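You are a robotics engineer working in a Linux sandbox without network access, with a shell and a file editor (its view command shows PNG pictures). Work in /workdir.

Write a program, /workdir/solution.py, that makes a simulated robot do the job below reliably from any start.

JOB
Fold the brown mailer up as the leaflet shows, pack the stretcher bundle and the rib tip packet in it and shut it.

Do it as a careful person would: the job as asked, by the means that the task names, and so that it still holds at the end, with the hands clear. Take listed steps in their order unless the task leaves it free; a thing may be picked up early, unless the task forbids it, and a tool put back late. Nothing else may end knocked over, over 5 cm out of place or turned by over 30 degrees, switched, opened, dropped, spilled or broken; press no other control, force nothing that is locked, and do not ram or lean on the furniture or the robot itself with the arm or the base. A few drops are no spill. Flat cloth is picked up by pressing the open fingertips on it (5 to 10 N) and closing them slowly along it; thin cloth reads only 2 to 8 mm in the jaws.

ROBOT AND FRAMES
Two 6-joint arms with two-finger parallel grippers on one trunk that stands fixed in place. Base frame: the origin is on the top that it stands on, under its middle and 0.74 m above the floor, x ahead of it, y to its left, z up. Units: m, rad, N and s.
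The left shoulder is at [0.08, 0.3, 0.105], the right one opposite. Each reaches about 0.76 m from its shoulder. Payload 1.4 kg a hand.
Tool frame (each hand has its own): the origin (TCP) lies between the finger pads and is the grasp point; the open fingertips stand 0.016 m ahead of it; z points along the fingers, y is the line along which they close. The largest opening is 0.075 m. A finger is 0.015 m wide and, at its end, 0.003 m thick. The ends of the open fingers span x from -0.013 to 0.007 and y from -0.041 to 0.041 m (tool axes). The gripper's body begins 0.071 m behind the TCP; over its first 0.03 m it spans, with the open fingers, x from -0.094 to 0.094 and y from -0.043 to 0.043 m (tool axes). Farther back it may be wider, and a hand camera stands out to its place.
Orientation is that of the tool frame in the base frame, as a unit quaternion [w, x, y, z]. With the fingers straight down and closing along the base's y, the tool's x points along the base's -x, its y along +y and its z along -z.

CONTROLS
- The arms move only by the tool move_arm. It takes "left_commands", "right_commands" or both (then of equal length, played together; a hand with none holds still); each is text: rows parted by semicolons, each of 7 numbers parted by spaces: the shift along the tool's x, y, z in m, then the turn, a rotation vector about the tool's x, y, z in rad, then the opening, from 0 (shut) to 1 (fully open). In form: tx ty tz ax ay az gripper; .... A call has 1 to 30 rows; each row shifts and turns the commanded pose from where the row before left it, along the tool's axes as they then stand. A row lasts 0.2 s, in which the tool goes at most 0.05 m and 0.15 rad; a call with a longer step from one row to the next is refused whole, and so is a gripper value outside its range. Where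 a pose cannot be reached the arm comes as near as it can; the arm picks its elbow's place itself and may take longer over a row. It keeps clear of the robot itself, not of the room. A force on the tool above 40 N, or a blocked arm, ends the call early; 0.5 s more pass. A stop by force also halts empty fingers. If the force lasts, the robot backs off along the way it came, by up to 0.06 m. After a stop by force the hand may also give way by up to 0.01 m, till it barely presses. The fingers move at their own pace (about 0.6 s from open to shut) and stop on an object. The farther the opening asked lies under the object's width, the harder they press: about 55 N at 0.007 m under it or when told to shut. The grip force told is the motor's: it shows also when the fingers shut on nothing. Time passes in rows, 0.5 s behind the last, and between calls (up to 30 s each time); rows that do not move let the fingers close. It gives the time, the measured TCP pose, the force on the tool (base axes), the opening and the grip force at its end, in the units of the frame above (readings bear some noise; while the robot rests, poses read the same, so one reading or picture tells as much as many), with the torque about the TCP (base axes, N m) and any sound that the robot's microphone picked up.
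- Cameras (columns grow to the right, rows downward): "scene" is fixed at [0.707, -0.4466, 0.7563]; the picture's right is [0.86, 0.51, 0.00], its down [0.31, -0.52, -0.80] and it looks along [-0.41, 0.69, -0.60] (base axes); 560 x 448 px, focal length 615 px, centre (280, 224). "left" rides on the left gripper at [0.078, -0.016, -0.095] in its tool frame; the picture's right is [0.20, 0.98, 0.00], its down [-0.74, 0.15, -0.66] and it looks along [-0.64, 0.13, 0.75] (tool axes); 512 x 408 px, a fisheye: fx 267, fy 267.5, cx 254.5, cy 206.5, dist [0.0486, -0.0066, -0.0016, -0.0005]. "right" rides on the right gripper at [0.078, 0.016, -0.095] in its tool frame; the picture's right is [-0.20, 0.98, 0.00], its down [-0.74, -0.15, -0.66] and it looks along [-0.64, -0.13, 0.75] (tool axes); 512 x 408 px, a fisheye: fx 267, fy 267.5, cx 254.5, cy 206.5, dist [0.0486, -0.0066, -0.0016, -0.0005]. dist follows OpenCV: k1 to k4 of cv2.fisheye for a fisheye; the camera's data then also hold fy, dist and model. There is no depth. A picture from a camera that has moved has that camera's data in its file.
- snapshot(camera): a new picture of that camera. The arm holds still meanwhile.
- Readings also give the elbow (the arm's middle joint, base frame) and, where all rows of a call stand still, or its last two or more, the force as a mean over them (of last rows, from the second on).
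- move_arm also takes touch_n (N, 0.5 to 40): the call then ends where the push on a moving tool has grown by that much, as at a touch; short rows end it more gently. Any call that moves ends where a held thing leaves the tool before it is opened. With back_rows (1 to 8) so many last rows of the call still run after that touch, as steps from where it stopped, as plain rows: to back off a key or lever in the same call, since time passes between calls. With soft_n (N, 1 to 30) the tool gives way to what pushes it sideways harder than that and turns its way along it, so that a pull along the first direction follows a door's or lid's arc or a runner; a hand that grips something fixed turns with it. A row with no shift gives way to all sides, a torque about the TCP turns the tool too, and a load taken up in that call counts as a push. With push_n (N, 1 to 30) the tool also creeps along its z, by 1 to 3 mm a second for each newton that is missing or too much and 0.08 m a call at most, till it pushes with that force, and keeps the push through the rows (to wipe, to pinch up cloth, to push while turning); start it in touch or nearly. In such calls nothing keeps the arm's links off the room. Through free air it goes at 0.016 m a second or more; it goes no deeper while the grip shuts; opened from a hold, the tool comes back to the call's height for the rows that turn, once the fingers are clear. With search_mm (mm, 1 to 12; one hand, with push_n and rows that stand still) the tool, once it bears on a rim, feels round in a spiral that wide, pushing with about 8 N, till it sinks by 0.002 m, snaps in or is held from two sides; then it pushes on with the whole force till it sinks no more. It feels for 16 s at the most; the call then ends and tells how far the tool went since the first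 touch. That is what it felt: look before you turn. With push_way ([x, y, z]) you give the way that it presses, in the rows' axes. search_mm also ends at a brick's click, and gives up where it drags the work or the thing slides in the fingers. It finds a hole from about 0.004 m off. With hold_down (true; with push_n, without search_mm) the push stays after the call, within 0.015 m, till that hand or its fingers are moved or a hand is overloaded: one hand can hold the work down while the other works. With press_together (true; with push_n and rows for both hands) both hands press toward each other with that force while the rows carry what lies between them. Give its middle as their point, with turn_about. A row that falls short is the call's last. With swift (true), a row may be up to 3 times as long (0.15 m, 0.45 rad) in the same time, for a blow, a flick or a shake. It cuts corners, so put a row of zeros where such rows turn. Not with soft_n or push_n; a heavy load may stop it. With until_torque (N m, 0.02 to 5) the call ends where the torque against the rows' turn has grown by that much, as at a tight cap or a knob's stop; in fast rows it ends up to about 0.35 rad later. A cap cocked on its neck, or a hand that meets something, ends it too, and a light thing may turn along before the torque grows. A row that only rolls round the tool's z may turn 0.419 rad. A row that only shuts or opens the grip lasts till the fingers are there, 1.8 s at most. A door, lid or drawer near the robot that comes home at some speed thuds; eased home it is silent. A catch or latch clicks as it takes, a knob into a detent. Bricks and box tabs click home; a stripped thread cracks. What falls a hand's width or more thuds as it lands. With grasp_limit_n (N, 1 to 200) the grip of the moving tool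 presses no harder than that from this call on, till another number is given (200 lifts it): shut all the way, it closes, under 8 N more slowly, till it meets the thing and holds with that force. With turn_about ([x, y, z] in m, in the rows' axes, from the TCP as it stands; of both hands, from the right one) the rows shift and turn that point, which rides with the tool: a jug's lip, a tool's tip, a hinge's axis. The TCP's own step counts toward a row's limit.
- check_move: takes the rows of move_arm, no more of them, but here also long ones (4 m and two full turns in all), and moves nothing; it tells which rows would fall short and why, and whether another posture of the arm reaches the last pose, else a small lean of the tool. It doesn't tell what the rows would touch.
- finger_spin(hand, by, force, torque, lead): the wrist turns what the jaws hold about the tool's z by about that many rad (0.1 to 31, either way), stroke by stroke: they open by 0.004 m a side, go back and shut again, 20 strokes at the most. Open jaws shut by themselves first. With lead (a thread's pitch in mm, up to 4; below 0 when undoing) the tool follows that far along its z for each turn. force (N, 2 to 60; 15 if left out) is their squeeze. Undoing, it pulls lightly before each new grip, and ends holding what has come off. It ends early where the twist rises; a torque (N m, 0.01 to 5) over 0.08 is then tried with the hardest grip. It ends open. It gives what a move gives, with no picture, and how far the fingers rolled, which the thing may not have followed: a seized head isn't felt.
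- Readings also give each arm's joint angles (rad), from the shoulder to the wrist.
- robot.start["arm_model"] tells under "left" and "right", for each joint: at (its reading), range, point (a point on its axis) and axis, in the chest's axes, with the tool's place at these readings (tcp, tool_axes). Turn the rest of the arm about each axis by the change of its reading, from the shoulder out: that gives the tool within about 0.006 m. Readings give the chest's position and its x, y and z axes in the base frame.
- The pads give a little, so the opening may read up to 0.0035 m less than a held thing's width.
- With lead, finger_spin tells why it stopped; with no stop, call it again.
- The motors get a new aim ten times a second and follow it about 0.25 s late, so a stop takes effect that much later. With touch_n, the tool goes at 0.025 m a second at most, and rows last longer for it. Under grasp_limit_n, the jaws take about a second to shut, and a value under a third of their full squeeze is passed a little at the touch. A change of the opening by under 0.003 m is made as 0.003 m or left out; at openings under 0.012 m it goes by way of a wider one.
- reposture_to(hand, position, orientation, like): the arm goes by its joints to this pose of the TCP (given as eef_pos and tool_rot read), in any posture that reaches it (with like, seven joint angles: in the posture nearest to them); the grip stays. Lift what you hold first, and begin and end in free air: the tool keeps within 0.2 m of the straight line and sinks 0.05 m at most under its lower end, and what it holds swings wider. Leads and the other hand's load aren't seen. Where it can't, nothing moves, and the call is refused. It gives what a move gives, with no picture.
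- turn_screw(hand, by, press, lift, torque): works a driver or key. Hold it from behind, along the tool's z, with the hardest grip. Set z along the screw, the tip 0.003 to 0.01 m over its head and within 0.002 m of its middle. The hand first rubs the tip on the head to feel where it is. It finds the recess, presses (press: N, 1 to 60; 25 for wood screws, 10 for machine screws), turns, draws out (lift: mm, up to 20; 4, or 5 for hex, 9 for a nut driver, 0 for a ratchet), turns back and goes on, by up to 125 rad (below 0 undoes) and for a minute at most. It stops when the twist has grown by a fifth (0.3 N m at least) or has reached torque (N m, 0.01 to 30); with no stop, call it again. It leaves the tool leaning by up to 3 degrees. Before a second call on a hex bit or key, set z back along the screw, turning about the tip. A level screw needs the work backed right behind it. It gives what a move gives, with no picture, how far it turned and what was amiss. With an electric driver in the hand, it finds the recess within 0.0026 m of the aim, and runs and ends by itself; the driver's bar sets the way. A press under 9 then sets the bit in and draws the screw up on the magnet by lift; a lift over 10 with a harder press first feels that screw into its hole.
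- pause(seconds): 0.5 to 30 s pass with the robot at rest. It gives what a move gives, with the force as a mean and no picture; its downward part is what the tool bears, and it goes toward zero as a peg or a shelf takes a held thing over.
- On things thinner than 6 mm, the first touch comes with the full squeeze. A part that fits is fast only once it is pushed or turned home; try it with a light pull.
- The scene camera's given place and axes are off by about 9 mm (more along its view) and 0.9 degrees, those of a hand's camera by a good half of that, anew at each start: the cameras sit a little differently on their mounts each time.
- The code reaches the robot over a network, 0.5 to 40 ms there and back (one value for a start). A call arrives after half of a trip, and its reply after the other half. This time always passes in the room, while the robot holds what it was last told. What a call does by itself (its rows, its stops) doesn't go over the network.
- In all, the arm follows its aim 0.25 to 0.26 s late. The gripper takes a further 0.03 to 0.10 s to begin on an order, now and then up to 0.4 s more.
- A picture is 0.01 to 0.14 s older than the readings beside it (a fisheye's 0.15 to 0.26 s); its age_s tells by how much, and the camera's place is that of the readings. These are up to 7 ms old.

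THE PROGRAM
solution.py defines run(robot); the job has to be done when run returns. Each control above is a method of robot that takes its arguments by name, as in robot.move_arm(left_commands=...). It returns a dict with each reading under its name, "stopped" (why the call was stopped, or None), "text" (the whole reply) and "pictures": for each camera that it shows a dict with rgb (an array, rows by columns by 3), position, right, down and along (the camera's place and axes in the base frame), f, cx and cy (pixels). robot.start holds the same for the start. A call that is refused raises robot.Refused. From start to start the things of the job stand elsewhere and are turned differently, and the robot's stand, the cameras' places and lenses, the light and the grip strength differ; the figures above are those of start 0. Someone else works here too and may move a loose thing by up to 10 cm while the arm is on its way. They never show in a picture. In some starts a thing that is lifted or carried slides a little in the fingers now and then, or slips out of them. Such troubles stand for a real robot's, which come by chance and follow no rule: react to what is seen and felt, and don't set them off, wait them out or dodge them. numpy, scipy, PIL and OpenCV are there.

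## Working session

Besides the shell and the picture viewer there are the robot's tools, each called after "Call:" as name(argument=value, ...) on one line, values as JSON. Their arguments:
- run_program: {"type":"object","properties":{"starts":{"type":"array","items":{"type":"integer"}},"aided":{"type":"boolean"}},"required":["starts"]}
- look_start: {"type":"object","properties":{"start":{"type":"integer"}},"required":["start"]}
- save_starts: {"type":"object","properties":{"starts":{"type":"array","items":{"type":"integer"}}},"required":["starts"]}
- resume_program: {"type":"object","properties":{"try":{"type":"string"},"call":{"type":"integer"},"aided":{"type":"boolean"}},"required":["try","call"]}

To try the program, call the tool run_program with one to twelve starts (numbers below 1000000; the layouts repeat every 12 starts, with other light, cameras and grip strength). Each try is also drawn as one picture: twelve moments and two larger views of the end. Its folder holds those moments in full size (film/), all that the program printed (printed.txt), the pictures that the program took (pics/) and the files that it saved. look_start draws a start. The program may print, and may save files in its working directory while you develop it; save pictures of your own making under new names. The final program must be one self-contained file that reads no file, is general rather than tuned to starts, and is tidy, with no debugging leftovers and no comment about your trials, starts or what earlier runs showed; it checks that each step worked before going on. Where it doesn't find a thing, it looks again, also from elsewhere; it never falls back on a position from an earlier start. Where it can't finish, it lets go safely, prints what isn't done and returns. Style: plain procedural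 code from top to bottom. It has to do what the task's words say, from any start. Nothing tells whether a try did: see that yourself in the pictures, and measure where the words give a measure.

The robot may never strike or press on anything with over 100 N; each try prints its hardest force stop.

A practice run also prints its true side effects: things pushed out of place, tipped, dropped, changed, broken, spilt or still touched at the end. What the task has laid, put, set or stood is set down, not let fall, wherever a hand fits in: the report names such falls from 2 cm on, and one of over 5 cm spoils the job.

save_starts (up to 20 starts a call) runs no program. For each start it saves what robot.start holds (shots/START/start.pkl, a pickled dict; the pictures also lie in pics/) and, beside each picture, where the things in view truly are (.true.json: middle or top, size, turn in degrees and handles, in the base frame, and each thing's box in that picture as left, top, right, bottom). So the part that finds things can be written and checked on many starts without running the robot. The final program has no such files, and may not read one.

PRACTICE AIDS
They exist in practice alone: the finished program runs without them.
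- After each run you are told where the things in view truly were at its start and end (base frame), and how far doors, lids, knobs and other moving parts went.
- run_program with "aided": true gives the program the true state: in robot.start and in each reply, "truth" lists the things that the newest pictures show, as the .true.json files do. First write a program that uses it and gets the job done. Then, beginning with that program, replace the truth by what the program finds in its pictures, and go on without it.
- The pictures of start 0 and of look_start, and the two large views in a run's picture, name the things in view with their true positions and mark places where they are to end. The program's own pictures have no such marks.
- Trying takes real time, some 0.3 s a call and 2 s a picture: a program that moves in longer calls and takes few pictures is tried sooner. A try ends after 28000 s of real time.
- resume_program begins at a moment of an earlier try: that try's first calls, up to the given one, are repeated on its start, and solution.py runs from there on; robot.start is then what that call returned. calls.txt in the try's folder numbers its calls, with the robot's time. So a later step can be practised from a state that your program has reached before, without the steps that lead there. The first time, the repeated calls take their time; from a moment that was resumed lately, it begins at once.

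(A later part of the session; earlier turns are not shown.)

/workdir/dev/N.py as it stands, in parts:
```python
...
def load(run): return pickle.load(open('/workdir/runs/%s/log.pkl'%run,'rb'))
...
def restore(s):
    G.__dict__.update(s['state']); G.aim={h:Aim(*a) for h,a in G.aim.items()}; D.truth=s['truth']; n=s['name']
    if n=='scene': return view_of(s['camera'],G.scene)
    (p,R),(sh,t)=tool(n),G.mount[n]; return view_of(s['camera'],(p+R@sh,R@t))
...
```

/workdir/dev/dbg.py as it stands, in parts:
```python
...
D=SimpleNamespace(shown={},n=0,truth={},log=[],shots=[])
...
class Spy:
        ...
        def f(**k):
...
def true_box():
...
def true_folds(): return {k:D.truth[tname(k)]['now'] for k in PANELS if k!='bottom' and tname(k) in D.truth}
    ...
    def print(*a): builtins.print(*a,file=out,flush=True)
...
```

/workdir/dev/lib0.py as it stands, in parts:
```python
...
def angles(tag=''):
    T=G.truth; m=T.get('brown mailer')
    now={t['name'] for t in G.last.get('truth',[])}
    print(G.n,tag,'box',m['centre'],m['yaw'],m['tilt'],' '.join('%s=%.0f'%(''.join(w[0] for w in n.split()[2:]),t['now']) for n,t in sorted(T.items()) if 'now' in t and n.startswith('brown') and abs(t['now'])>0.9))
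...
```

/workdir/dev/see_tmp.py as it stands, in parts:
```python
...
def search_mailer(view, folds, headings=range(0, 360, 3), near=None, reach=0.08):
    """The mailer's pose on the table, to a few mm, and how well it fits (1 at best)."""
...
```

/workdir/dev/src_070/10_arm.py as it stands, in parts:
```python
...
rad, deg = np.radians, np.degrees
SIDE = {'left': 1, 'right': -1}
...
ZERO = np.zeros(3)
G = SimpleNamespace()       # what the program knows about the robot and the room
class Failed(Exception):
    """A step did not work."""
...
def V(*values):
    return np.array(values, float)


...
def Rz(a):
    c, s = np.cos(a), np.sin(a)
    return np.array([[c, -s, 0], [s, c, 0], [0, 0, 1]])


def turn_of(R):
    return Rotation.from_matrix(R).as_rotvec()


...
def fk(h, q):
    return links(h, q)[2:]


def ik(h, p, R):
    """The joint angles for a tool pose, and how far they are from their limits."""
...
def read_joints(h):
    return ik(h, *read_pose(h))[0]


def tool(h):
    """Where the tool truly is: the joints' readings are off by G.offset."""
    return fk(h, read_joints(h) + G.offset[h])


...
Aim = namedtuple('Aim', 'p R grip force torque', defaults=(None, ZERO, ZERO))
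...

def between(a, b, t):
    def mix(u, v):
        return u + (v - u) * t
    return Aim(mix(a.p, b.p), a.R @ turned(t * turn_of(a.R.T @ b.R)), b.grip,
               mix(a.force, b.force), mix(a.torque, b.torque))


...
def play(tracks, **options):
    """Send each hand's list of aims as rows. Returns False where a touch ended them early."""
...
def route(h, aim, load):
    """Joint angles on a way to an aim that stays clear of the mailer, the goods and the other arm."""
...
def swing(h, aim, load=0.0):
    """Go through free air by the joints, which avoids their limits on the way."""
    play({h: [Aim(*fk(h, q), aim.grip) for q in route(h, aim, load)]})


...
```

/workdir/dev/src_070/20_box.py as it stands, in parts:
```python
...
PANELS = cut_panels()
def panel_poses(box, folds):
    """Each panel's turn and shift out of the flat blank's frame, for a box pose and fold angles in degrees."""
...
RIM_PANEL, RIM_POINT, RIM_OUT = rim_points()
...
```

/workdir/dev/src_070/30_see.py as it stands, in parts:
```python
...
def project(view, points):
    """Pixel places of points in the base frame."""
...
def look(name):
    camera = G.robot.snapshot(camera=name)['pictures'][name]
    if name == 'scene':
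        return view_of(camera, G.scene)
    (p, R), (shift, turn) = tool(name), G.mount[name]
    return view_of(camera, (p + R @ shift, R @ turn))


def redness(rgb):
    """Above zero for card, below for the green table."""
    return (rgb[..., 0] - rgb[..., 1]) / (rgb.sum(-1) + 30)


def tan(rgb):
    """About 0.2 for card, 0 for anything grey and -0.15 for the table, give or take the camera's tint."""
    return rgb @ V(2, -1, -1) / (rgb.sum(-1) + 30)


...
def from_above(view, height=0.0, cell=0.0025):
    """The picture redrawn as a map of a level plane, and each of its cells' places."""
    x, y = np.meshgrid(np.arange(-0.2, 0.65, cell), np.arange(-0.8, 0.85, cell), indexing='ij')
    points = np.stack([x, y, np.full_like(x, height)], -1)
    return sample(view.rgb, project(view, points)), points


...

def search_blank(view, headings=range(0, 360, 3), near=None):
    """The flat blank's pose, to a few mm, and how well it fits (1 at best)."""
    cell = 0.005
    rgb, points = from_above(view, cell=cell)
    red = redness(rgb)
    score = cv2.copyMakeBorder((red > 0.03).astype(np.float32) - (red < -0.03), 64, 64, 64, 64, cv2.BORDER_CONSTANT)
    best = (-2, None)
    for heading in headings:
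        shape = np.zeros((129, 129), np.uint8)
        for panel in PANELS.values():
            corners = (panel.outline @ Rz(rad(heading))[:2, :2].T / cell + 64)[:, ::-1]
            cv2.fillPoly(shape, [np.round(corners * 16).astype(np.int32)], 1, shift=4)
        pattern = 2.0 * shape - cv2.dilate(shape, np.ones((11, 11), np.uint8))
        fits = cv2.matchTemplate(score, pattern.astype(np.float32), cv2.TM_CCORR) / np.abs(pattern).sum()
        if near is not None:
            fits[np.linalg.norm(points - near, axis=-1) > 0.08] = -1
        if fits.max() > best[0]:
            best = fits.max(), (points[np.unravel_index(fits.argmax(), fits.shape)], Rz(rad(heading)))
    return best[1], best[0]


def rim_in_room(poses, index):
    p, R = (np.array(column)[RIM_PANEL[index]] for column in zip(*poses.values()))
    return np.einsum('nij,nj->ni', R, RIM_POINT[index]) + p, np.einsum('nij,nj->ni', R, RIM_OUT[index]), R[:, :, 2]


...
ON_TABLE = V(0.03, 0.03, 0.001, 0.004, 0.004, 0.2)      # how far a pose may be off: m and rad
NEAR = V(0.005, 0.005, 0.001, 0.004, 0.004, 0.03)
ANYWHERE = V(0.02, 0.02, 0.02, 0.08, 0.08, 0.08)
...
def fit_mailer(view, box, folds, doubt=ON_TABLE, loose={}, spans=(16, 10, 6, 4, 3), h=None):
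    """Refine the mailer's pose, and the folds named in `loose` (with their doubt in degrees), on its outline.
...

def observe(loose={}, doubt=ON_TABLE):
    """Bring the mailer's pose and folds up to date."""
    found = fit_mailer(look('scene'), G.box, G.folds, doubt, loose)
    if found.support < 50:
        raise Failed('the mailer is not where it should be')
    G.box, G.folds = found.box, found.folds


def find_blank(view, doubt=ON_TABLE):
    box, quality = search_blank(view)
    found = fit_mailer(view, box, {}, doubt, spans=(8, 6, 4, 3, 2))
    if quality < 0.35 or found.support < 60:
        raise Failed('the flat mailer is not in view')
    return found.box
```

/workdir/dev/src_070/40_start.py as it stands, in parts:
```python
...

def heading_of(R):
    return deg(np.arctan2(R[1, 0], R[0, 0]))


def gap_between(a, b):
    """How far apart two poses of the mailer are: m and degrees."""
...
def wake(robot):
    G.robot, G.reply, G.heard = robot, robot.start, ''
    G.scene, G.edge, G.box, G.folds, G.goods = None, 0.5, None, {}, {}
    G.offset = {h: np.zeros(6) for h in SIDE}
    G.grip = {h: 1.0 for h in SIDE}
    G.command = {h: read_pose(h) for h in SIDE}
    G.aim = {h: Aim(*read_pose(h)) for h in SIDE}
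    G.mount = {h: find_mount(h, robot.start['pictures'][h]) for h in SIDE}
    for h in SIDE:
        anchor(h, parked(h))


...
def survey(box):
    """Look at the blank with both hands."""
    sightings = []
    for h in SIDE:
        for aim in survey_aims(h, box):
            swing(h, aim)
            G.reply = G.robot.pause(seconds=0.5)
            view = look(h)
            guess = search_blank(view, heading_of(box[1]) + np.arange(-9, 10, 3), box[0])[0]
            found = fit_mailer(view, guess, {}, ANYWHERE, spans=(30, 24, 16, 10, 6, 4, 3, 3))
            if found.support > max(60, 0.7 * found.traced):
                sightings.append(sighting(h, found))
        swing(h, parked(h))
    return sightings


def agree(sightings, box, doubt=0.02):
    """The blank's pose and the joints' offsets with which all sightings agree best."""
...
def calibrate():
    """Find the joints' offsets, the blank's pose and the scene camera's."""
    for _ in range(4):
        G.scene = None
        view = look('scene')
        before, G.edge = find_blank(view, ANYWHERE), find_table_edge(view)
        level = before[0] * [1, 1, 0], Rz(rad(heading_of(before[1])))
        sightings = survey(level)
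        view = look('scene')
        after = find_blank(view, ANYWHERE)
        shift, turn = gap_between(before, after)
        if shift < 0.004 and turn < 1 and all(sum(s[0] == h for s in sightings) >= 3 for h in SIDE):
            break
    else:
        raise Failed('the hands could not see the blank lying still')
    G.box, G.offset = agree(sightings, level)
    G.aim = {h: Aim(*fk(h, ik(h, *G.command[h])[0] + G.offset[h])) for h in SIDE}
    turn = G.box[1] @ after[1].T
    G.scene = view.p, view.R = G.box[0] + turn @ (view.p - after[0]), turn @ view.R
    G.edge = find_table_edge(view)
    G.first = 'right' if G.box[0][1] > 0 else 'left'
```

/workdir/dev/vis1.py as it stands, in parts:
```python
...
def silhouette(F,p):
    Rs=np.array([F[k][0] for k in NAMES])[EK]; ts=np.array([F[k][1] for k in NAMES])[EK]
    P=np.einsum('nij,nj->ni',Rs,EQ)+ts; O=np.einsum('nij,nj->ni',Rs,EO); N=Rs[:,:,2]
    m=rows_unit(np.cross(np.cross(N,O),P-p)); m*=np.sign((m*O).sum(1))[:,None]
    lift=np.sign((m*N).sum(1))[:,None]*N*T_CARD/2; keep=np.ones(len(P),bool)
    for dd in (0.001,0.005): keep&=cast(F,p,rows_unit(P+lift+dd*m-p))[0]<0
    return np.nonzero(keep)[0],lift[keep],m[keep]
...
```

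```bash
cd /workdir; rm dev/see_tmp.py; python3 - <<'E'
s=open('src/30_see.py').read()
a=s.index('def search_blank'); b=s.index('def rim_in_room')
s=s[:a]+'''def search_mailer(view, folds, near=None, reach=0.08, turn=180):
    """The mailer's pose on the table, to a few mm, within `reach` and `turn` degrees of a pose; and how well it fits."""
    cell, half = 0.005, 90
    rgb, points = from_above(view, cell=cell)
    red = redness(rgb)
    score = cv2.copyMakeBorder(np.float32(red > 0.03) - (red < -0.03), half, half, half, half, cv2.BORDER_CONSTANT)
    c, B = near or (ZERO, np.eye(3))
    eye, best = view.p - c, (-2, None)
    for heading in heading_of(B) + np.arange(-turn, turn + 1, 3):
        shape = np.zeros((2 * half + 1,) * 2, np.uint8)
        for name, (p, R) in panel_poses((ZERO, Rz(rad(heading))), folds).items():
            corners = p + PANELS[name].outline @ R.T[:2]
            shadow = eye + (corners - eye) * eye[2] / np.maximum(eye[2] - corners[:, 2:], 0.02)
            cv2.fillPoly(shape, [np.int32(np.round((shadow[:, 1::-1] / cell + half) * 16))], 1, shift=4)
        pattern = 2.0 * shape - cv2.dilate(shape, np.ones((11, 11), np.uint8))
        fits = cv2.matchTemplate(score, np.float32(pattern), cv2.TM_CCORR) / np.abs(pattern).sum()
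        if near:
            fits[np.linalg.norm(points - c, axis=-1) > reach] = -1
        if fits.max() > best[0]:
            best = fits.max(), (points[np.unravel_index(fits.argmax(), fits.shape)], Rz(rad(heading)))
    return best[1], best[0]


'''+s[b:]
a=s.index('def observe')
s=s[:a]+'''def silhouette(view, box, folds):
    shape = np.zeros(view.rgb.shape[:2], np.uint8)
    pixels = np.int32(np.clip(np.round(project(view, rim_in_room(panel_poses(box, folds), slice(None))[0])), -3000, 3000))
    for k in range(len(PANELS)):
        cv2.fillPoly(shape, [pixels[RIM_PANEL == k]], 1)
    return shape > 0


def card_in(view, shape):
    """For each pixel 1 if it has the colour of the card within a shape, -1 if not, and 0 where an arm may be."""
    clear = np.ones(shape.shape, np.uint8)
    for ball in view.arms[(view.arms[:, :3] - view.p) @ view.R[:, 2] > 0.02]:
        size = 1.15 * view.camera['f'] * np.arcsin(ball[3] / np.linalg.norm(ball[:3] - view.p))
        cv2.circle(clear, np.int32(project(view, ball[:3])).tolist(), int(size + 2), 0, -1)
    colour = tan(view.rgb)
    card = np.median(np.r_[colour[shape & (clear > 0) & (colour > 0.08)], 0.2])
    return np.clip((colour - card + 0.1) / 0.03, -1, 1) * clear


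def scan_folds(view, box, folds, names):
    """The folds, of which those named are set to quite another angle where the mailer's silhouette calls for it."""
    card = card_in(view, silhouette(view, box, folds)) * (np.linalg.norm(box[0] - view.p) / view.camera['f']) ** 2
    for name in names:
        now = folds.get(name, 0)
        worth = {a: card[silhouette(view, box, {**folds, name: a})].sum() - 4e-4 * (a != now) - 4e-6 * abs(a - now)
                 for a in (now, *range(0, 100, 7))}
        folds = {**folds, name: max(worth, key=worth.get)}
    return folds


def levelled(box):
    return box[0] * [1, 1, 0], Rz(rad(heading_of(box[1])))


def fits(view, found):
    """Whether a fit explains the picture: most of the outline lies on it, and hardly any card is missing within it."""
    shape = silhouette(view, found.box, found.folds)
    card = card_in(view, shape)[shape]
    found.missing = (card < -0.5).sum() / (1 + (card != 0).sum())
    return found.support > max(30, 0.6 * found.traced) and found.missing < 0.12


def observe(*names, doubt=ON_TABLE):
    """Bring the mailer's pose and some folds up to date by the scene camera. Tells whether it saw enough of it."""
    view, loose = look('scene'), dict.fromkeys(names, 8)
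    found = fit_mailer(view, G.box, G.folds, doubt, loose)
    folds = scan_folds(view, found.box, found.folds, names)
    if folds != found.folds:
        found = fit_mailer(view, G.box, folds, doubt, loose)
    if not fits(view, found):
        return False
    G.box, G.folds = found.box if doubt is ANYWHERE else levelled(found.box), found.folds
    return True


def expect(folds):
    """Check that some folds have come to rest near the given angles."""
    G.folds.update(folds)
    observe(*folds)
    for name, angle in folds.items():
        if G.folds[name] < angle - 25:
            raise Failed('the fold of the %s has not held' % name)


def sight(h, *names):
    """Look with a hand that hovers near the mailer, and set right both its own place and the mailer's."""
    view, tilted = look(h), G.box[1][2, 2] < 0.999
    loose = {**dict.fromkeys(list(PANELS)[1:], 3), **dict.fromkeys(names, 10)}
    found = fit_mailer(view, G.box, G.folds, NEAR + tilted * ANYWHERE / 4, loose, (30, 22, 15, 10, 6, 4, 3), h)
    if not fits(view, found):
        raise Failed('the mailer is not where it should be')
    G.box = found.box if tilted else levelled(found.box)
    G.folds.update({name: found.folds[name] for name in names})
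    set_offset(h, G.offset[h] + found.offset)


def find_blank(view, doubt=ON_TABLE):
    box, quality = search_mailer(view, {})
    found = fit_mailer(view, box, {}, doubt, spans=(8, 6, 4, 3, 2))
    if quality < 0.35 or found.support < 60:
        raise Failed('the flat mailer is not in view')
    return found.box
'''
open('src/30_see.py','w').write(s)

s=open('src/10_arm.py').read()
s=s.replace('''def turn_of(R):''','''def heading_of(R):
    return deg(np.arctan2(R[1, 0], R[0, 0]))


def turn_of(R):''')
s=s.replace('''def between(a, b, t):''','''def set_offset(h, offset):
    """Take other joint offsets for an arm that stands in free air."""
    G.offset[h] = offset
    G.aim[h] = Aim(*fk(h, ik(h, *G.command[h])[0] + offset))


def between(a, b, t):''')
s=s.replace('''    play({h: [Aim(*fk(h, q), aim.grip) for q in route(h, aim, load)]})''','''    set_offset(h, G.calibrated[h])
    play({h: [Aim(*fk(h, q), aim.grip) for q in route(h, aim, load)]})''')
open('src/10_arm.py','w').write(s)

s=open('src/40_start.py').read()
s=s.replace('''def heading_of(R):
    return deg(np.arctan2(R[1, 0], R[0, 0]))


''','')
s=s.replace('''    G.offset = {h: np.zeros(6) for h in SIDE}
''','''    G.holder, G.board = None, np.full((1, 4), -1.0)
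    G.offset, G.calibrated = ({h: np.zeros(6) for h in SIDE} for _ in range(2))
''')
s=s.replace("search_blank(view, heading_of(box[1]) + np.arange(-9, 10, 3), box[0])[0]","search_mailer(view, {}, box, turn=9)[0]")
s=s.replace("level = before[0] * [1, 1, 0], Rz(rad(heading_of(before[1])))\n        sightings = survey(level)","sightings = survey(levelled(before))")
s=s.replace('''    G.box, G.offset = agree(sightings, level)
    G.aim = {h: Aim(*fk(h, ik(h, *G.command[h])[0] + G.offset[h])) for h in SIDE}
''','''    G.box, G.calibrated = agree(sightings, levelled(before))
    for h in SIDE:
        set_offset(h, G.calibrated[h])
''')
open('src/40_start.py','w').write(s)
E
cd dev; cat > v9.py <<'E'
from N import *
import N,sys,time
rng=np.random.default_rng(0)
for run in sys.argv[1:]:
  for s in load(run)['shots']:
    if not s['obs']: continue
    out=''
    hover=s['obs'][0]=='hover'; h=s['name']
    for d in (0,0.008,0.015,0.03,0.06):
        v=restore(s); G.box,G.folds=true_box(),true_folds(); a=rng.uniform(0,6.3); T=G.box
        box=(G.box[0]+d*V(np.cos(a),np.sin(a),0),Rz(rng.normal()*d*3)@G.box[1])
        if hover: f=fit_mailer(v,box,G.folds,NEAR,dict.fromkeys(list(PANELS)[1:],3),(30,22,15,10,6,4,3),h)
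        else: f=fit_mailer(v,box,G.folds,ON_TABLE)
        ok=fits(v,f)
        if hover and f.support:
            p,R=fk(h,read_joints(h)+G.offset[h]+f.offset); e=f.box[1].T@(p+R@V(0,0,.06)-f.box[0])
        else: e=f.box[0]
        if d==0: e0=e
        out+=' | %s %d/%d m%.2f e%.0f'%('ok' if ok else 'NO',f.support,f.traced,f.missing,1000*np.linalg.norm(e-e0))
    print(s['n'],h[0],out)
E
python3 v9.py 070_start14 070_start18 063_start5 069_start5
```

```text
102 r  | ok 104/140 m0.01 e0 | ok 107/139 m0.01 e5 | ok 114/139 m0.01 e1 | ok 97/129 m0.01 e13 | ok 38/61 m0.02 e77
112 s  | ok 343/411 m0.01 e0 | ok 341/411 m0.01 e0 | ok 344/409 m0.01 e0 | ok 342/410 m0.01 e0 | ok 341/410 m0.01 e0
114 l  | ok 172/191 m0.01 e0 | ok 162/177 m0.01 e3 | ok 158/170 m0.01 e6 | ok 166/197 m0.01 e4 | ok 84/133 m0.02 e44
118 s  | NO 174/320 m0.01 e0 | NO 175/320 m0.01 e0 | NO 138/314 m0.01 e1 | ok 193/254 m0.01 e7 | NO 28/45 m0.43 e53
121 r  | ok 249/275 m0.01 e0 | ok 237/272 m0.01 e5 | ok 237/278 m0.02 e14 | ok 228/296 m0.05 e21 | ok 202/258 m0.06 e76
136 s  | NO 162/294 m0.04 e0 | NO 159/299 m0.04 e0 | NO 164/295 m0.04 e0 | ok 169/278 m0.01 e5 | NO 94/124 m0.17 e64
138 l  | ok 136/166 m0.01 e0 | ok 151/193 m0.01 e3 | ok 125/153 m0.02 e11 | NO 134/225 m0.03 e30 | NO 16/33 m0.07 e27
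142 s  | ok 190/268 m0.02 e0 | ok 189/268 m0.02 e0 | ok 190/267 m0.02 e0 | ok 192/269 m0.02 e1 | NO 41/72 m0.14 e55
144 r  | ok 224/255 m0.00 e0 | ok 228/259 m0.00 e1 | ok 172/209 m0.00 e7 | ok 207/253 m0.02 e10 | NO 17/22 m0.66 e93
149 s  | NO 137/237 m0.02 e0 | NO 135/237 m0.02 e0 | NO 136/237 m0.02 e0 | NO 134/236 m0.02 e0 | ok 91/116 m0.12 e39
151 r  | ok 54/68 m0.03 e0 | ok 52/69 m0.03 e1 | ok 45/68 m0.03 e3 | NO 0/1 m0.35 e453 | NO 0/1 m0.31 e526
156 s  | ok 158/242 m0.03 e0 | ok 158/242 m0.03 e0 | ok 158/242 m0.03 e0 | NO 41/62 m0.15 e36 | ok 93/102 m0.11 e54
159 s  | ok 219/292 m0.02 e0 | ok 218/293 m0.02 e0 | ok 217/294 m0.02 e0 | ok 218/290 m0.02 e0 | NO 142/164 m0.14 e33
161 r  | ok 166/181 m0.01 e0 | ok 161/178 m0.01 e2 | ok 166/185 m0.00 e3 | ok 131/163 m0.02 e13 | NO 8/17 m0.39 e101
170 s  | ok 284/368 m0.03 e0 | ok 284/368 m0.03 e0 | ok 285/370 m0.03 e0 | ok 287/368 m0.03 e0 | NO 37/49 m0.27 e66
176 s  | ok 285/432 m0.02 e0 | ok 283/432 m0.02 e0 | ok 284/434 m0.02 e0 | ok 283/431 m0.02 e0 | NO 17/31 m0.28 e63
178 l  | ok 94/109 m0.00 e0 | ok 93/115 m0.00 e1 | ok 96/111 m0.00 e2 | NO 0/1 m0.49 e359 | NO 12/33 m0.06 e42
182 s  | ok 279/405 m0.02 e0 | ok 279/404 m0.02 e0 | ok 277/403 m0.02 e0 | NO 98/148 m0.24 e55 | NO 18/27 m0.31 e59
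184 r  | ok 186/237 m0.01 e0 | ok 198/238 m0.01 e1 | ok 174/227 m0.01 e4 | ok 175/224 m0.02 e3 | NO 13/22 m0.35 e81
89 r  | ok 128/148 m0.01 e0 | ok 124/147 m0.01 e3 | ok 118/141 m0.01 e12 | ok 125/137 m0.02 e16 | NO 13/21 m0.31 e60
99 s  | ok 377/443 m0.01 e0 | ok 377/443 m0.01 e0 | ok 378/443 m0.01 e0 | ok 376/443 m0.01 e0 | NO 22/33 m0.26 e41
101 l  | ok 163/182 m0.01 e0 | ok 173/194 m0.01 e2 | ok 177/199 m0.01 e4 | ok 182/201 m0.01 e9 | NO 18/26 m0.34 e55
105 s  | ok 326/401 m0.01 e0 | ok 325/401 m0.01 e0 | ok 325/401 m0.01 e0 | ok 328/401 m0.01 e0 | ok 327/401 m0.01 e0
108 r  | ok 294/358 m0.02 e0 | ok 368/417 m0.01 e4 | ok 339/400 m0.02 e15 | ok 339/428 m0.08 e29 | NO 221/293 m0.42 e90
123 s  | ok 255/359 m0.02 e0 | ok 257/359 m0.02 e0 | ok 257/359 m0.02 e0 | ok 257/359 m0.02 e0 | NO 36/79 m0.16 e44
125 l  | ok 127/158 m0.01 e0 | ok 141/172 m0.01 e1 | ok 123/146 m0.01 e4 | ok 148/178 m0.00 e10 | ok 67/85 m0.01 e52
129 s  | ok 213/301 m0.02 e0 | ok 214/304 m0.02 e0 | ok 213/302 m0.02 e0 | ok 215/302 m0.02 e0 | NO 14/27 m0.17 e66
131 r  | ok 166/217 m0.01 e0 | ok 207/254 m0.00 e1 | ok 148/204 m0.03 e8 | ok 152/220 m0.03 e11 | NO 38/58 m0.23 e29
136 s  | ok 164/251 m0.02 e0 | ok 165/251 m0.02 e0 | ok 166/251 m0.02 e0 | ok 168/252 m0.02 e0 | NO 27/45 m0.30 e56
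138 r  | ok 63/83 m0.02 e0 | ok 63/82 m0.02 e1 | ok 59/84 m0.02 e2 | NO 0/1 m0.18 e490 | NO 0/1 m0.44 e410
143 s  | ok 153/197 m0.02 e0 | ok 153/197 m0.02 e0 | ok 153/197 m0.02 e0 | ok 153/197 m0.02 e0 | NO 92/109 m0.37 e83
146 s  | ok 226/314 m0.02 e0 | ok 226/314 m0.02 e0 | ok 226/314 m0.02 e0 | ok 226/313 m0.02 e0 | NO 34/70 m0.07 e37
148 r  | ok 169/185 m0.01 e0 | ok 166/183 m0.01 e1 | ok 157/181 m0.01 e3 | ok 134/160 m0.00 e12 | NO 42/51 m0.13 e80
157 s  | ok 268/339 m0.02 e0 | ok 267/339 m0.02 e0 | ok 268/338 m0.02 e0 | ok 268/339 m0.02 e0 | ok 107/134 m0.10 e40
163 s  | ok 324/449 m0.02 e0 | ok 324/448 m0.02 e0 | ok 326/448 m0.02 e0 | NO 80/145 m0.13 e38 | NO 41/63 m0.15 e32
165 l  | ok 90/105 m0.00 e0 | ok 89/105 m0.00 e0 | ok 90/101 m0.00 e0 | ok 77/99 m0.00 e10 | NO 0/1 m0.64 e336
169 s  | ok 277/399 m0.02 e0 | ok 274/398 m0.02 e0 | ok 275/398 m0.02 e0 | ok 109/146 m0.09 e15 | ok 105/151 m0.09 e68
171 r  | ok 207/240 m0.01 e0 | ok 210/243 m0.01 e1 | ok 169/220 m0.03 e12 | ok 208/259 m0.01 e5 | ok 54/82 m0.09 e51Traceback (most recent call last):
  File "/workdir/dev/v9.py", line 6, in <module>
    if not s['obs']: continue
           ~^^^^^^^
KeyError: 'obs'
```

```bash
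cd /workdir; python3 - <<'E'
s=open('src/30_see.py').read()
old=open('dev/src_070/30_see.py').read()
a=s.index('def search_mailer'); b=s.index('def rim_in_room')
s=s[:a]+old[old.index('def search_blank'):old.index('def rim_in_room')]+s[b:]
s=s.replace("search_mailer(view, {})","search_blank(view)")
a=s.index('def silhouette'); b=s.index('def find_blank')
s=s[:a]+'''def outline_of(folds):
    return rim_in_room(panel_poses((ZERO, np.eye(3)), folds), slice(None))[0]


def silhouette(view, box, outline):
    shape = np.zeros(view.rgb.shape[:2], np.uint8)
    pixels = np.int32(np.clip(np.round(project(view, box[0] + outline @ box[1].T)), -3000, 3000))
    for k in range(len(PANELS)):
        cv2.fillPoly(shape, [pixels[RIM_PANEL == k]], 1)
    return shape > 0


def card_in(view):
    """For each pixel 1 if it has the card's colour, -1 if not, and 0 where an arm may be."""
    clear = np.ones(view.rgb.shape[:2], np.uint8)
    for ball in view.arms[(view.arms[:, :3] - view.p) @ view.R[:, 2] > 0.02]:
        size = 1.15 * view.camera['f'] * np.arcsin(ball[3] / np.linalg.norm(ball[:3] - view.p))
        cv2.circle(clear, np.int32(project(view, ball[:3])).tolist(), int(size + 2), 0, -1)
    colour = tan(view.rgb)
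    card = np.median(np.r_[colour[silhouette(view, G.box, outline_of(G.folds)) & (clear > 0) & (colour > 0.1)], 0.2])
    return np.clip((colour - card + 0.1) / 0.03, -1, 1) * clear


def search_pose(view, card):
    """The pose near the last known one in which the mailer's silhouette covers the most card."""
    outline, best = outline_of(G.folds), G.box
    for step, reach in ((0.03, 4), (0.012, 2), (0.005, 1)):
        shifts = step * np.arange(-reach, reach + 1)
        best = max(((best[0] + V(x, y, 0), Rz(5 * turn) @ best[1]) for x, y, turn in itertools.product(shifts, repeat=3)),
                   key=lambda box: card[silhouette(view, box, outline)].sum())
    return best


def search_folds(view, card, box, folds, names):
    """The folds, with those named set to quite another angle where the silhouette calls for it."""
    area = (np.linalg.norm(box[0] - view.p) / view.camera['f']) ** 2
    for name in names:
        now = folds.get(name, 0)
        folds = {**folds, name: max((now, *range(0, 100, 7)), key=lambda a: -4e-4 * (a != now) - 4e-6 * abs(a - now)
                                    + area * card[silhouette(view, box, outline_of({**folds, name: a}))].sum())}
    return folds


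def levelled(box):
    return box[0] * [1, 1, 0], Rz(rad(heading_of(box[1])))


def locate(camera, names, tilted):
    """The best fit of the mailer to a new picture, with the named folds open to doubt; None if it is no good."""
    h, view = camera if camera in SIDE else None, look(camera)
    card, place = card_in(view), (view.p, view.R)
    doubt = ANYWHERE if tilted else NEAR if h else ON_TABLE
    loose = {name: 8 if name in names else 3 if tilted or 5 < G.folds.get(name, 0) else 0.7 for name in list(PANELS)[1:]}

    def fit(box, folds):
        view.p, view.R = place
        found = fit_mailer(view, box, folds, doubt, loose, (30, 22, 15, 10, 6, 4, 3)[2 * (not h):], h)
        within = card[silhouette(view, found.box, outline_of(found.folds))]
        found.missing = (within < -0.5).sum() / (1 + np.count_nonzero(within))
        found.good = found.support > max(30, found.traced / 2) and found.missing < 0.1
        view.p, view.R = place
        return found

    first = fit(G.box, G.folds)
    tries = [first, fit(first.box, first.folds), fit(search_pose(view, card), G.folds)]
    if not h:
        tries += [fit(found.box, search_folds(view, card, found.box, found.folds, names)) for found in tries[1:]]
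    found = max(tries, key=lambda f: f.support * (1 - f.missing) * (1 + f.good))
    D.tries = tries  # dbg
    if found.good:
        G.box = found.box if tilted else levelled(found.box)
        G.folds.update({name: found.folds[name] for name in names})
        return found


def observe(*names, tilted=False):
    """Bring the mailer's pose and some folds up to date, if the scene camera sees enough of it."""
    return locate('scene', names, tilted)


def expect(folds):
    """Check that some folds have come to rest near the given angles."""
    G.folds.update(folds)
    observe(*folds)
    for name, angle in folds.items():
        if G.folds[name] < angle - 25:
            raise Failed('the fold of the %s has not held' % name)


def sight(h, *names, tilted=False):
    """Look with a hand that hovers near the mailer, and set right both its own place and the mailer's."""
    before = G.box
    found = locate(h, names, tilted)
    if not found or np.linalg.norm(G.box[0] - before[0]) > 0.03:
        raise Failed('the mailer is not where it should be')
    set_offset(h, G.offset[h] + found.offset)


'''+s[b:]
open('src/30_see.py','w').write(s)
s=open('src/40_start.py').read()
s=s.replace("search_mailer(view, {}, box, turn=9)[0]","search_blank(view, heading_of(box[1]) + np.arange(-9, 10, 3), box[0])[0]")
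open('src/40_start.py','w').write(s)
E
cd dev; cat > v9.py <<'E'
from N import *
import N,sys,time
rng=np.random.default_rng(0)
for run in sys.argv[1:]:
  for s in load(run)['shots']:
    if not s.get('obs'): continue
    out=''
    h=s['name']; hover=h!='scene'
    for d in (0,0.008,0.015,0.03,0.09):
        v=restore(s); G.box,G.folds=true_box(),true_folds(); a=rng.uniform(0,6.3); T=G.box
        G.box=(G.box[0]+d*V(np.cos(a),np.sin(a),0),Rz(rng.normal()*d*2)@G.box[1]); N.look=lambda n:v
        t=time.time(); f=locate(h,(),T[1][2,2]<0.99); t=time.time()-t
        if not f: out+=' | NO'; continue
        if hover:
            p,R=fk(h,read_joints(h)+G.offset[h]+f.offset); e=G.box[1].T@(p+R@V(0,0,.06)-G.box[0])
        else: e=G.box[0]
        if d==0: e0=e; p,R=tool(h) if hover else (0,0); out+=str((1000*(e-(T[1].T@(p+R@V(0,0,.06)-T[0]) if hover else T[0]))).round())
        out+=' | %d:%d/%d m%.2f e%.0f'%([g is f for g in D.tries].index(True),f.support,f.traced,f.missing,1000*np.linalg.norm(e-e0))
    print(s['n'],h[0],out,'%.1fs'%t)
E
python3 v9.py 070_start14 > /tmp/a.txt & python3 v9.py 070_start18 > /tmp/b.txt; wait; cat /tmp/a.txt /tmp/b.txt
```

```text
102 r [13. -6. -1.] | 1:107/141 m0.01 e0 | 2:105/137 m0.01 e1 | 2:102/142 m0.01 e0 | 2:105/141 m0.01 e0 | 2:110/139 m0.01 e2 1.1s
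112 s [ 2.  4. -0.] | 3:357/408 m0.01 e0 | 3:357/408 m0.01 e0 | 3:357/408 m0.01 e0 | 3:357/408 m0.01 e0 | 4:355/409 m0.01 e0 1.1s
114 l [ 1. -2.  0.] | 0:166/186 m0.01 e0 | 1:165/179 m0.01 e2 | 2:168/187 m0.01 e1 | 1:175/198 m0.01 e2 | 2:165/184 m0.01 e0 0.8s
118 s [11.  1.  5.] | 3:279/362 m0.01 e0 | 3:281/362 m0.01 e0 | 3:280/363 m0.01 e0 | 4:278/363 m0.01 e0 | 4:275/361 m0.01 e0 0.7s
121 r [-4. -4.  0.] | 0:265/295 m0.01 e0 | 2:268/296 m0.01 e3 | 1:264/297 m0.01 e2 | 1:271/305 m0.01 e10 | 2:263/299 m0.01 e0 0.8s
136 s [13.  5.  0.] | 3:185/297 m0.04 e0 | 3:184/297 m0.04 e0 | 3:184/297 m0.04 e0 | 0:206/291 m0.01 e10 | 4:211/313 m0.02 e9 0.9s
138 l [ 1. -0.  1.] | 0:136/158 m0.01 e0 | 0:148/183 m0.01 e4 | 1:137/154 m0.01 e6 | 2:138/162 m0.01 e0 | 2:138/158 m0.01 e1 1.2s
142 s [ 4.  3. -0.] | 2:246/296 m0.01 e0 | 2:246/296 m0.01 e0 | 0:246/296 m0.01 e0 | 2:246/296 m0.01 e0 | 2:246/296 m0.01 e0 1.2s
144 r [ -9. -12.   2.] | 2:287/320 m0.00 e0 | 1:289/323 m0.00 e1 | 1:291/321 m0.00 e2 | 2:284/318 m0.00 e0 | 2:286/318 m0.02 e0 1.1s
149 s [ 4.  3. -0.] | 3:202/236 m0.01 e0 | 3:204/237 m0.01 e0 | 3:204/237 m0.01 e0 | 3:204/237 m0.01 e0 | 4:199/236 m0.01 e0 1.1s
151 r [-6.  2.  1.] | 0:49/64 m0.03 e0 | 1:49/67 m0.03 e1 | 0:48/65 m0.03 e1 | NO | 2:43/68 m0.03 e1 1.1s
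156 s [ 5.  0. -0.] | 4:193/237 m0.01 e0 | 3:192/237 m0.01 e0 | 1:193/237 m0.01 e0 | 4:192/237 m0.01 e0 | 4:192/237 m0.01 e0 1.5s
159 s [ 4.  3. -0.] | 3:258/298 m0.01 e0 | 3:258/298 m0.01 e0 | 3:258/298 m0.01 e0 | 3:258/298 m0.01 e0 | 2:258/298 m0.01 e0 1.6s
161 r [ -8. -10.  -1.] | 1:171/186 m0.00 e0 | 1:169/185 m0.00 e0 | 1:167/184 m0.00 e1 | 1:166/182 m0.01 e2 | 2:163/184 m0.02 e0 1.1s
170 s [ 4.  2. -0.] | 3:331/380 m0.02 e0 | 2:332/383 m0.02 e0 | 3:331/380 m0.02 e0 | 4:331/380 m0.02 e0 | 4:331/380 m0.02 e0 1.2s
176 s [ 7.  3. -0.] | 3:359/415 m0.02 e0 | 3:359/415 m0.02 e0 | 3:359/415 m0.02 e0 | 3:358/414 m0.02 e0 | 4:354/413 m0.02 e0 0.8s
178 l [2. 4. 0.] | 1:93/108 m0.00 e0 | 1:92/110 m0.00 e0 | 1:96/110 m0.00 e1 | 2:83/108 m0.00 e1 | 2:91/117 m0.01 e1 0.8s
182 s [ 7.  4. -0.] | 3:329/412 m0.01 e0 | 3:329/412 m0.01 e0 | 3:331/412 m0.02 e0 | 4:325/412 m0.02 e0 | 4:324/412 m0.02 e0 1.5s
184 r [-9. -5.  1.] | 1:189/235 m0.01 e0 | 0:193/239 m0.01 e1 | 2:187/235 m0.01 e1 | 2:185/231 m0.01 e1 | 2:190/233 m0.01 e0 0.7s
89 r [ 2.  2. -1.] | 0:118/149 m0.01 e0 | 1:121/148 m0.01 e1 | 1:121/148 m0.01 e1 | 2:117/147 m0.01 e1 | 2:119/148 m0.01 e1 0.7s
99 s [ 0. -0. -0.] | 3:384/446 m0.01 e0 | 3:384/446 m0.01 e0 | 3:384/446 m0.01 e0 | 3:384/446 m0.01 e0 | 1:384/444 m0.01 e0 0.8s
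101 l [ 1.  4. -0.] | 0:175/189 m0.01 e0 | 2:169/185 m0.01 e2 | 2:166/186 m0.01 e2 | 1:176/200 m0.01 e3 | 2:165/183 m0.01 e2 0.8s
105 s [ -4.   6. -10.] | 3:375/401 m0.00 e0 | 3:375/401 m0.00 e0 | 1:374/402 m0.00 e1 | 3:373/400 m0.00 e1 | 4:371/402 m0.00 e2 0.7s
108 r [  7. -12.   1.] | 2:367/418 m0.01 e0 | 0:360/413 m0.01 e11 | 2:370/414 m0.01 e10 | 0:346/411 m0.04 e16 | 2:343/409 m0.02 e14 0.7s
123 s [ 0. -1. -0.] | 3:314/364 m0.01 e0 | 3:314/364 m0.01 e0 | 3:314/364 m0.01 e0 | 3:314/364 m0.01 e0 | 4:310/362 m0.01 e0 0.8s
125 l [1. 7. 0.] | 1:133/150 m0.01 e0 | 0:141/162 m0.01 e4 | 2:128/154 m0.01 e3 | 2:129/146 m0.01 e0 | 2:129/150 m0.01 e1 0.9s
129 s [-0. -1. -0.] | 3:269/320 m0.01 e0 | 3:268/320 m0.01 e0 | 3:268/320 m0.01 e0 | 3:268/320 m0.01 e0 | 4:266/320 m0.01 e0 1.1s
131 r [ 0. -2.  2.] | 1:235/285 m0.01 e0 | 1:239/292 m0.01 e1 | 1:244/300 m0.00 e2 | 1:225/290 m0.01 e3 | 2:219/286 m0.02 e3 1.0s
136 s [-0. -2. -0.] | 3:225/256 m0.01 e0 | 3:226/256 m0.01 e0 | 3:224/256 m0.01 e0 | 3:226/256 m0.01 e0 | 4:222/255 m0.01 e0 0.9s
138 r [5. 3. 1.] | 1:60/86 m0.02 e0 | 1:59/87 m0.02 e0 | 1:59/82 m0.02 e1 | 1:62/83 m0.02 e1 | 2:57/82 m0.04 e1 1.4s
143 s [-0.  1. -0.] | 3:155/203 m0.02 e0 | 1:155/201 m0.02 e0 | 3:155/201 m0.02 e0 | 3:155/201 m0.02 e0 | 4:155/202 m0.02 e0 1.0s
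146 s [ 0. -1. -0.] | 3:256/313 m0.01 e0 | 3:256/313 m0.01 e0 | 3:256/313 m0.01 e0 | 4:255/312 m0.01 e0 | 4:255/312 m0.02 e0 1.1s
148 r [6. 0. 3.] | 1:168/185 m0.01 e0 | 1:167/184 m0.01 e1 | 1:169/186 m0.00 e1 | 1:167/183 m0.01 e3 | 2:156/185 m0.02 e0 1.0s
157 s [-1.  0. -0.] | 3:292/357 m0.01 e0 | 3:292/357 m0.01 e0 | 0:294/358 m0.01 e0 | 1:293/358 m0.02 e0 | 4:292/358 m0.01 e0 1.5s
163 s [-1.  1. -0.] | 3:336/446 m0.02 e0 | 3:335/447 m0.02 e0 | 3:335/447 m0.02 e0 | 3:334/448 m0.02 e0 | 4:328/447 m0.02 e1 1.1s
165 l [-1.  6.  1.] | 1:89/107 m0.00 e0 | 1:89/109 m0.00 e0 | 2:93/110 m0.00 e1 | 2:87/107 m0.00 e0 | 2:87/106 m0.01 e1 0.9s
169 s [-1.  0. -3.] | 3:342/408 m0.01 e0 | 3:340/408 m0.01 e0 | 3:340/408 m0.01 e0 | 4:335/406 m0.01 e0 | 4:335/406 m0.02 e0 1.1s
171 r [3. 2. 8.] | 1:210/233 m0.01 e0 | 0:213/236 m0.01 e1 | 2:197/226 m0.01 e1 | 2:206/233 m0.01 e0 | 2:200/225 m0.01 e0 0.8s
```

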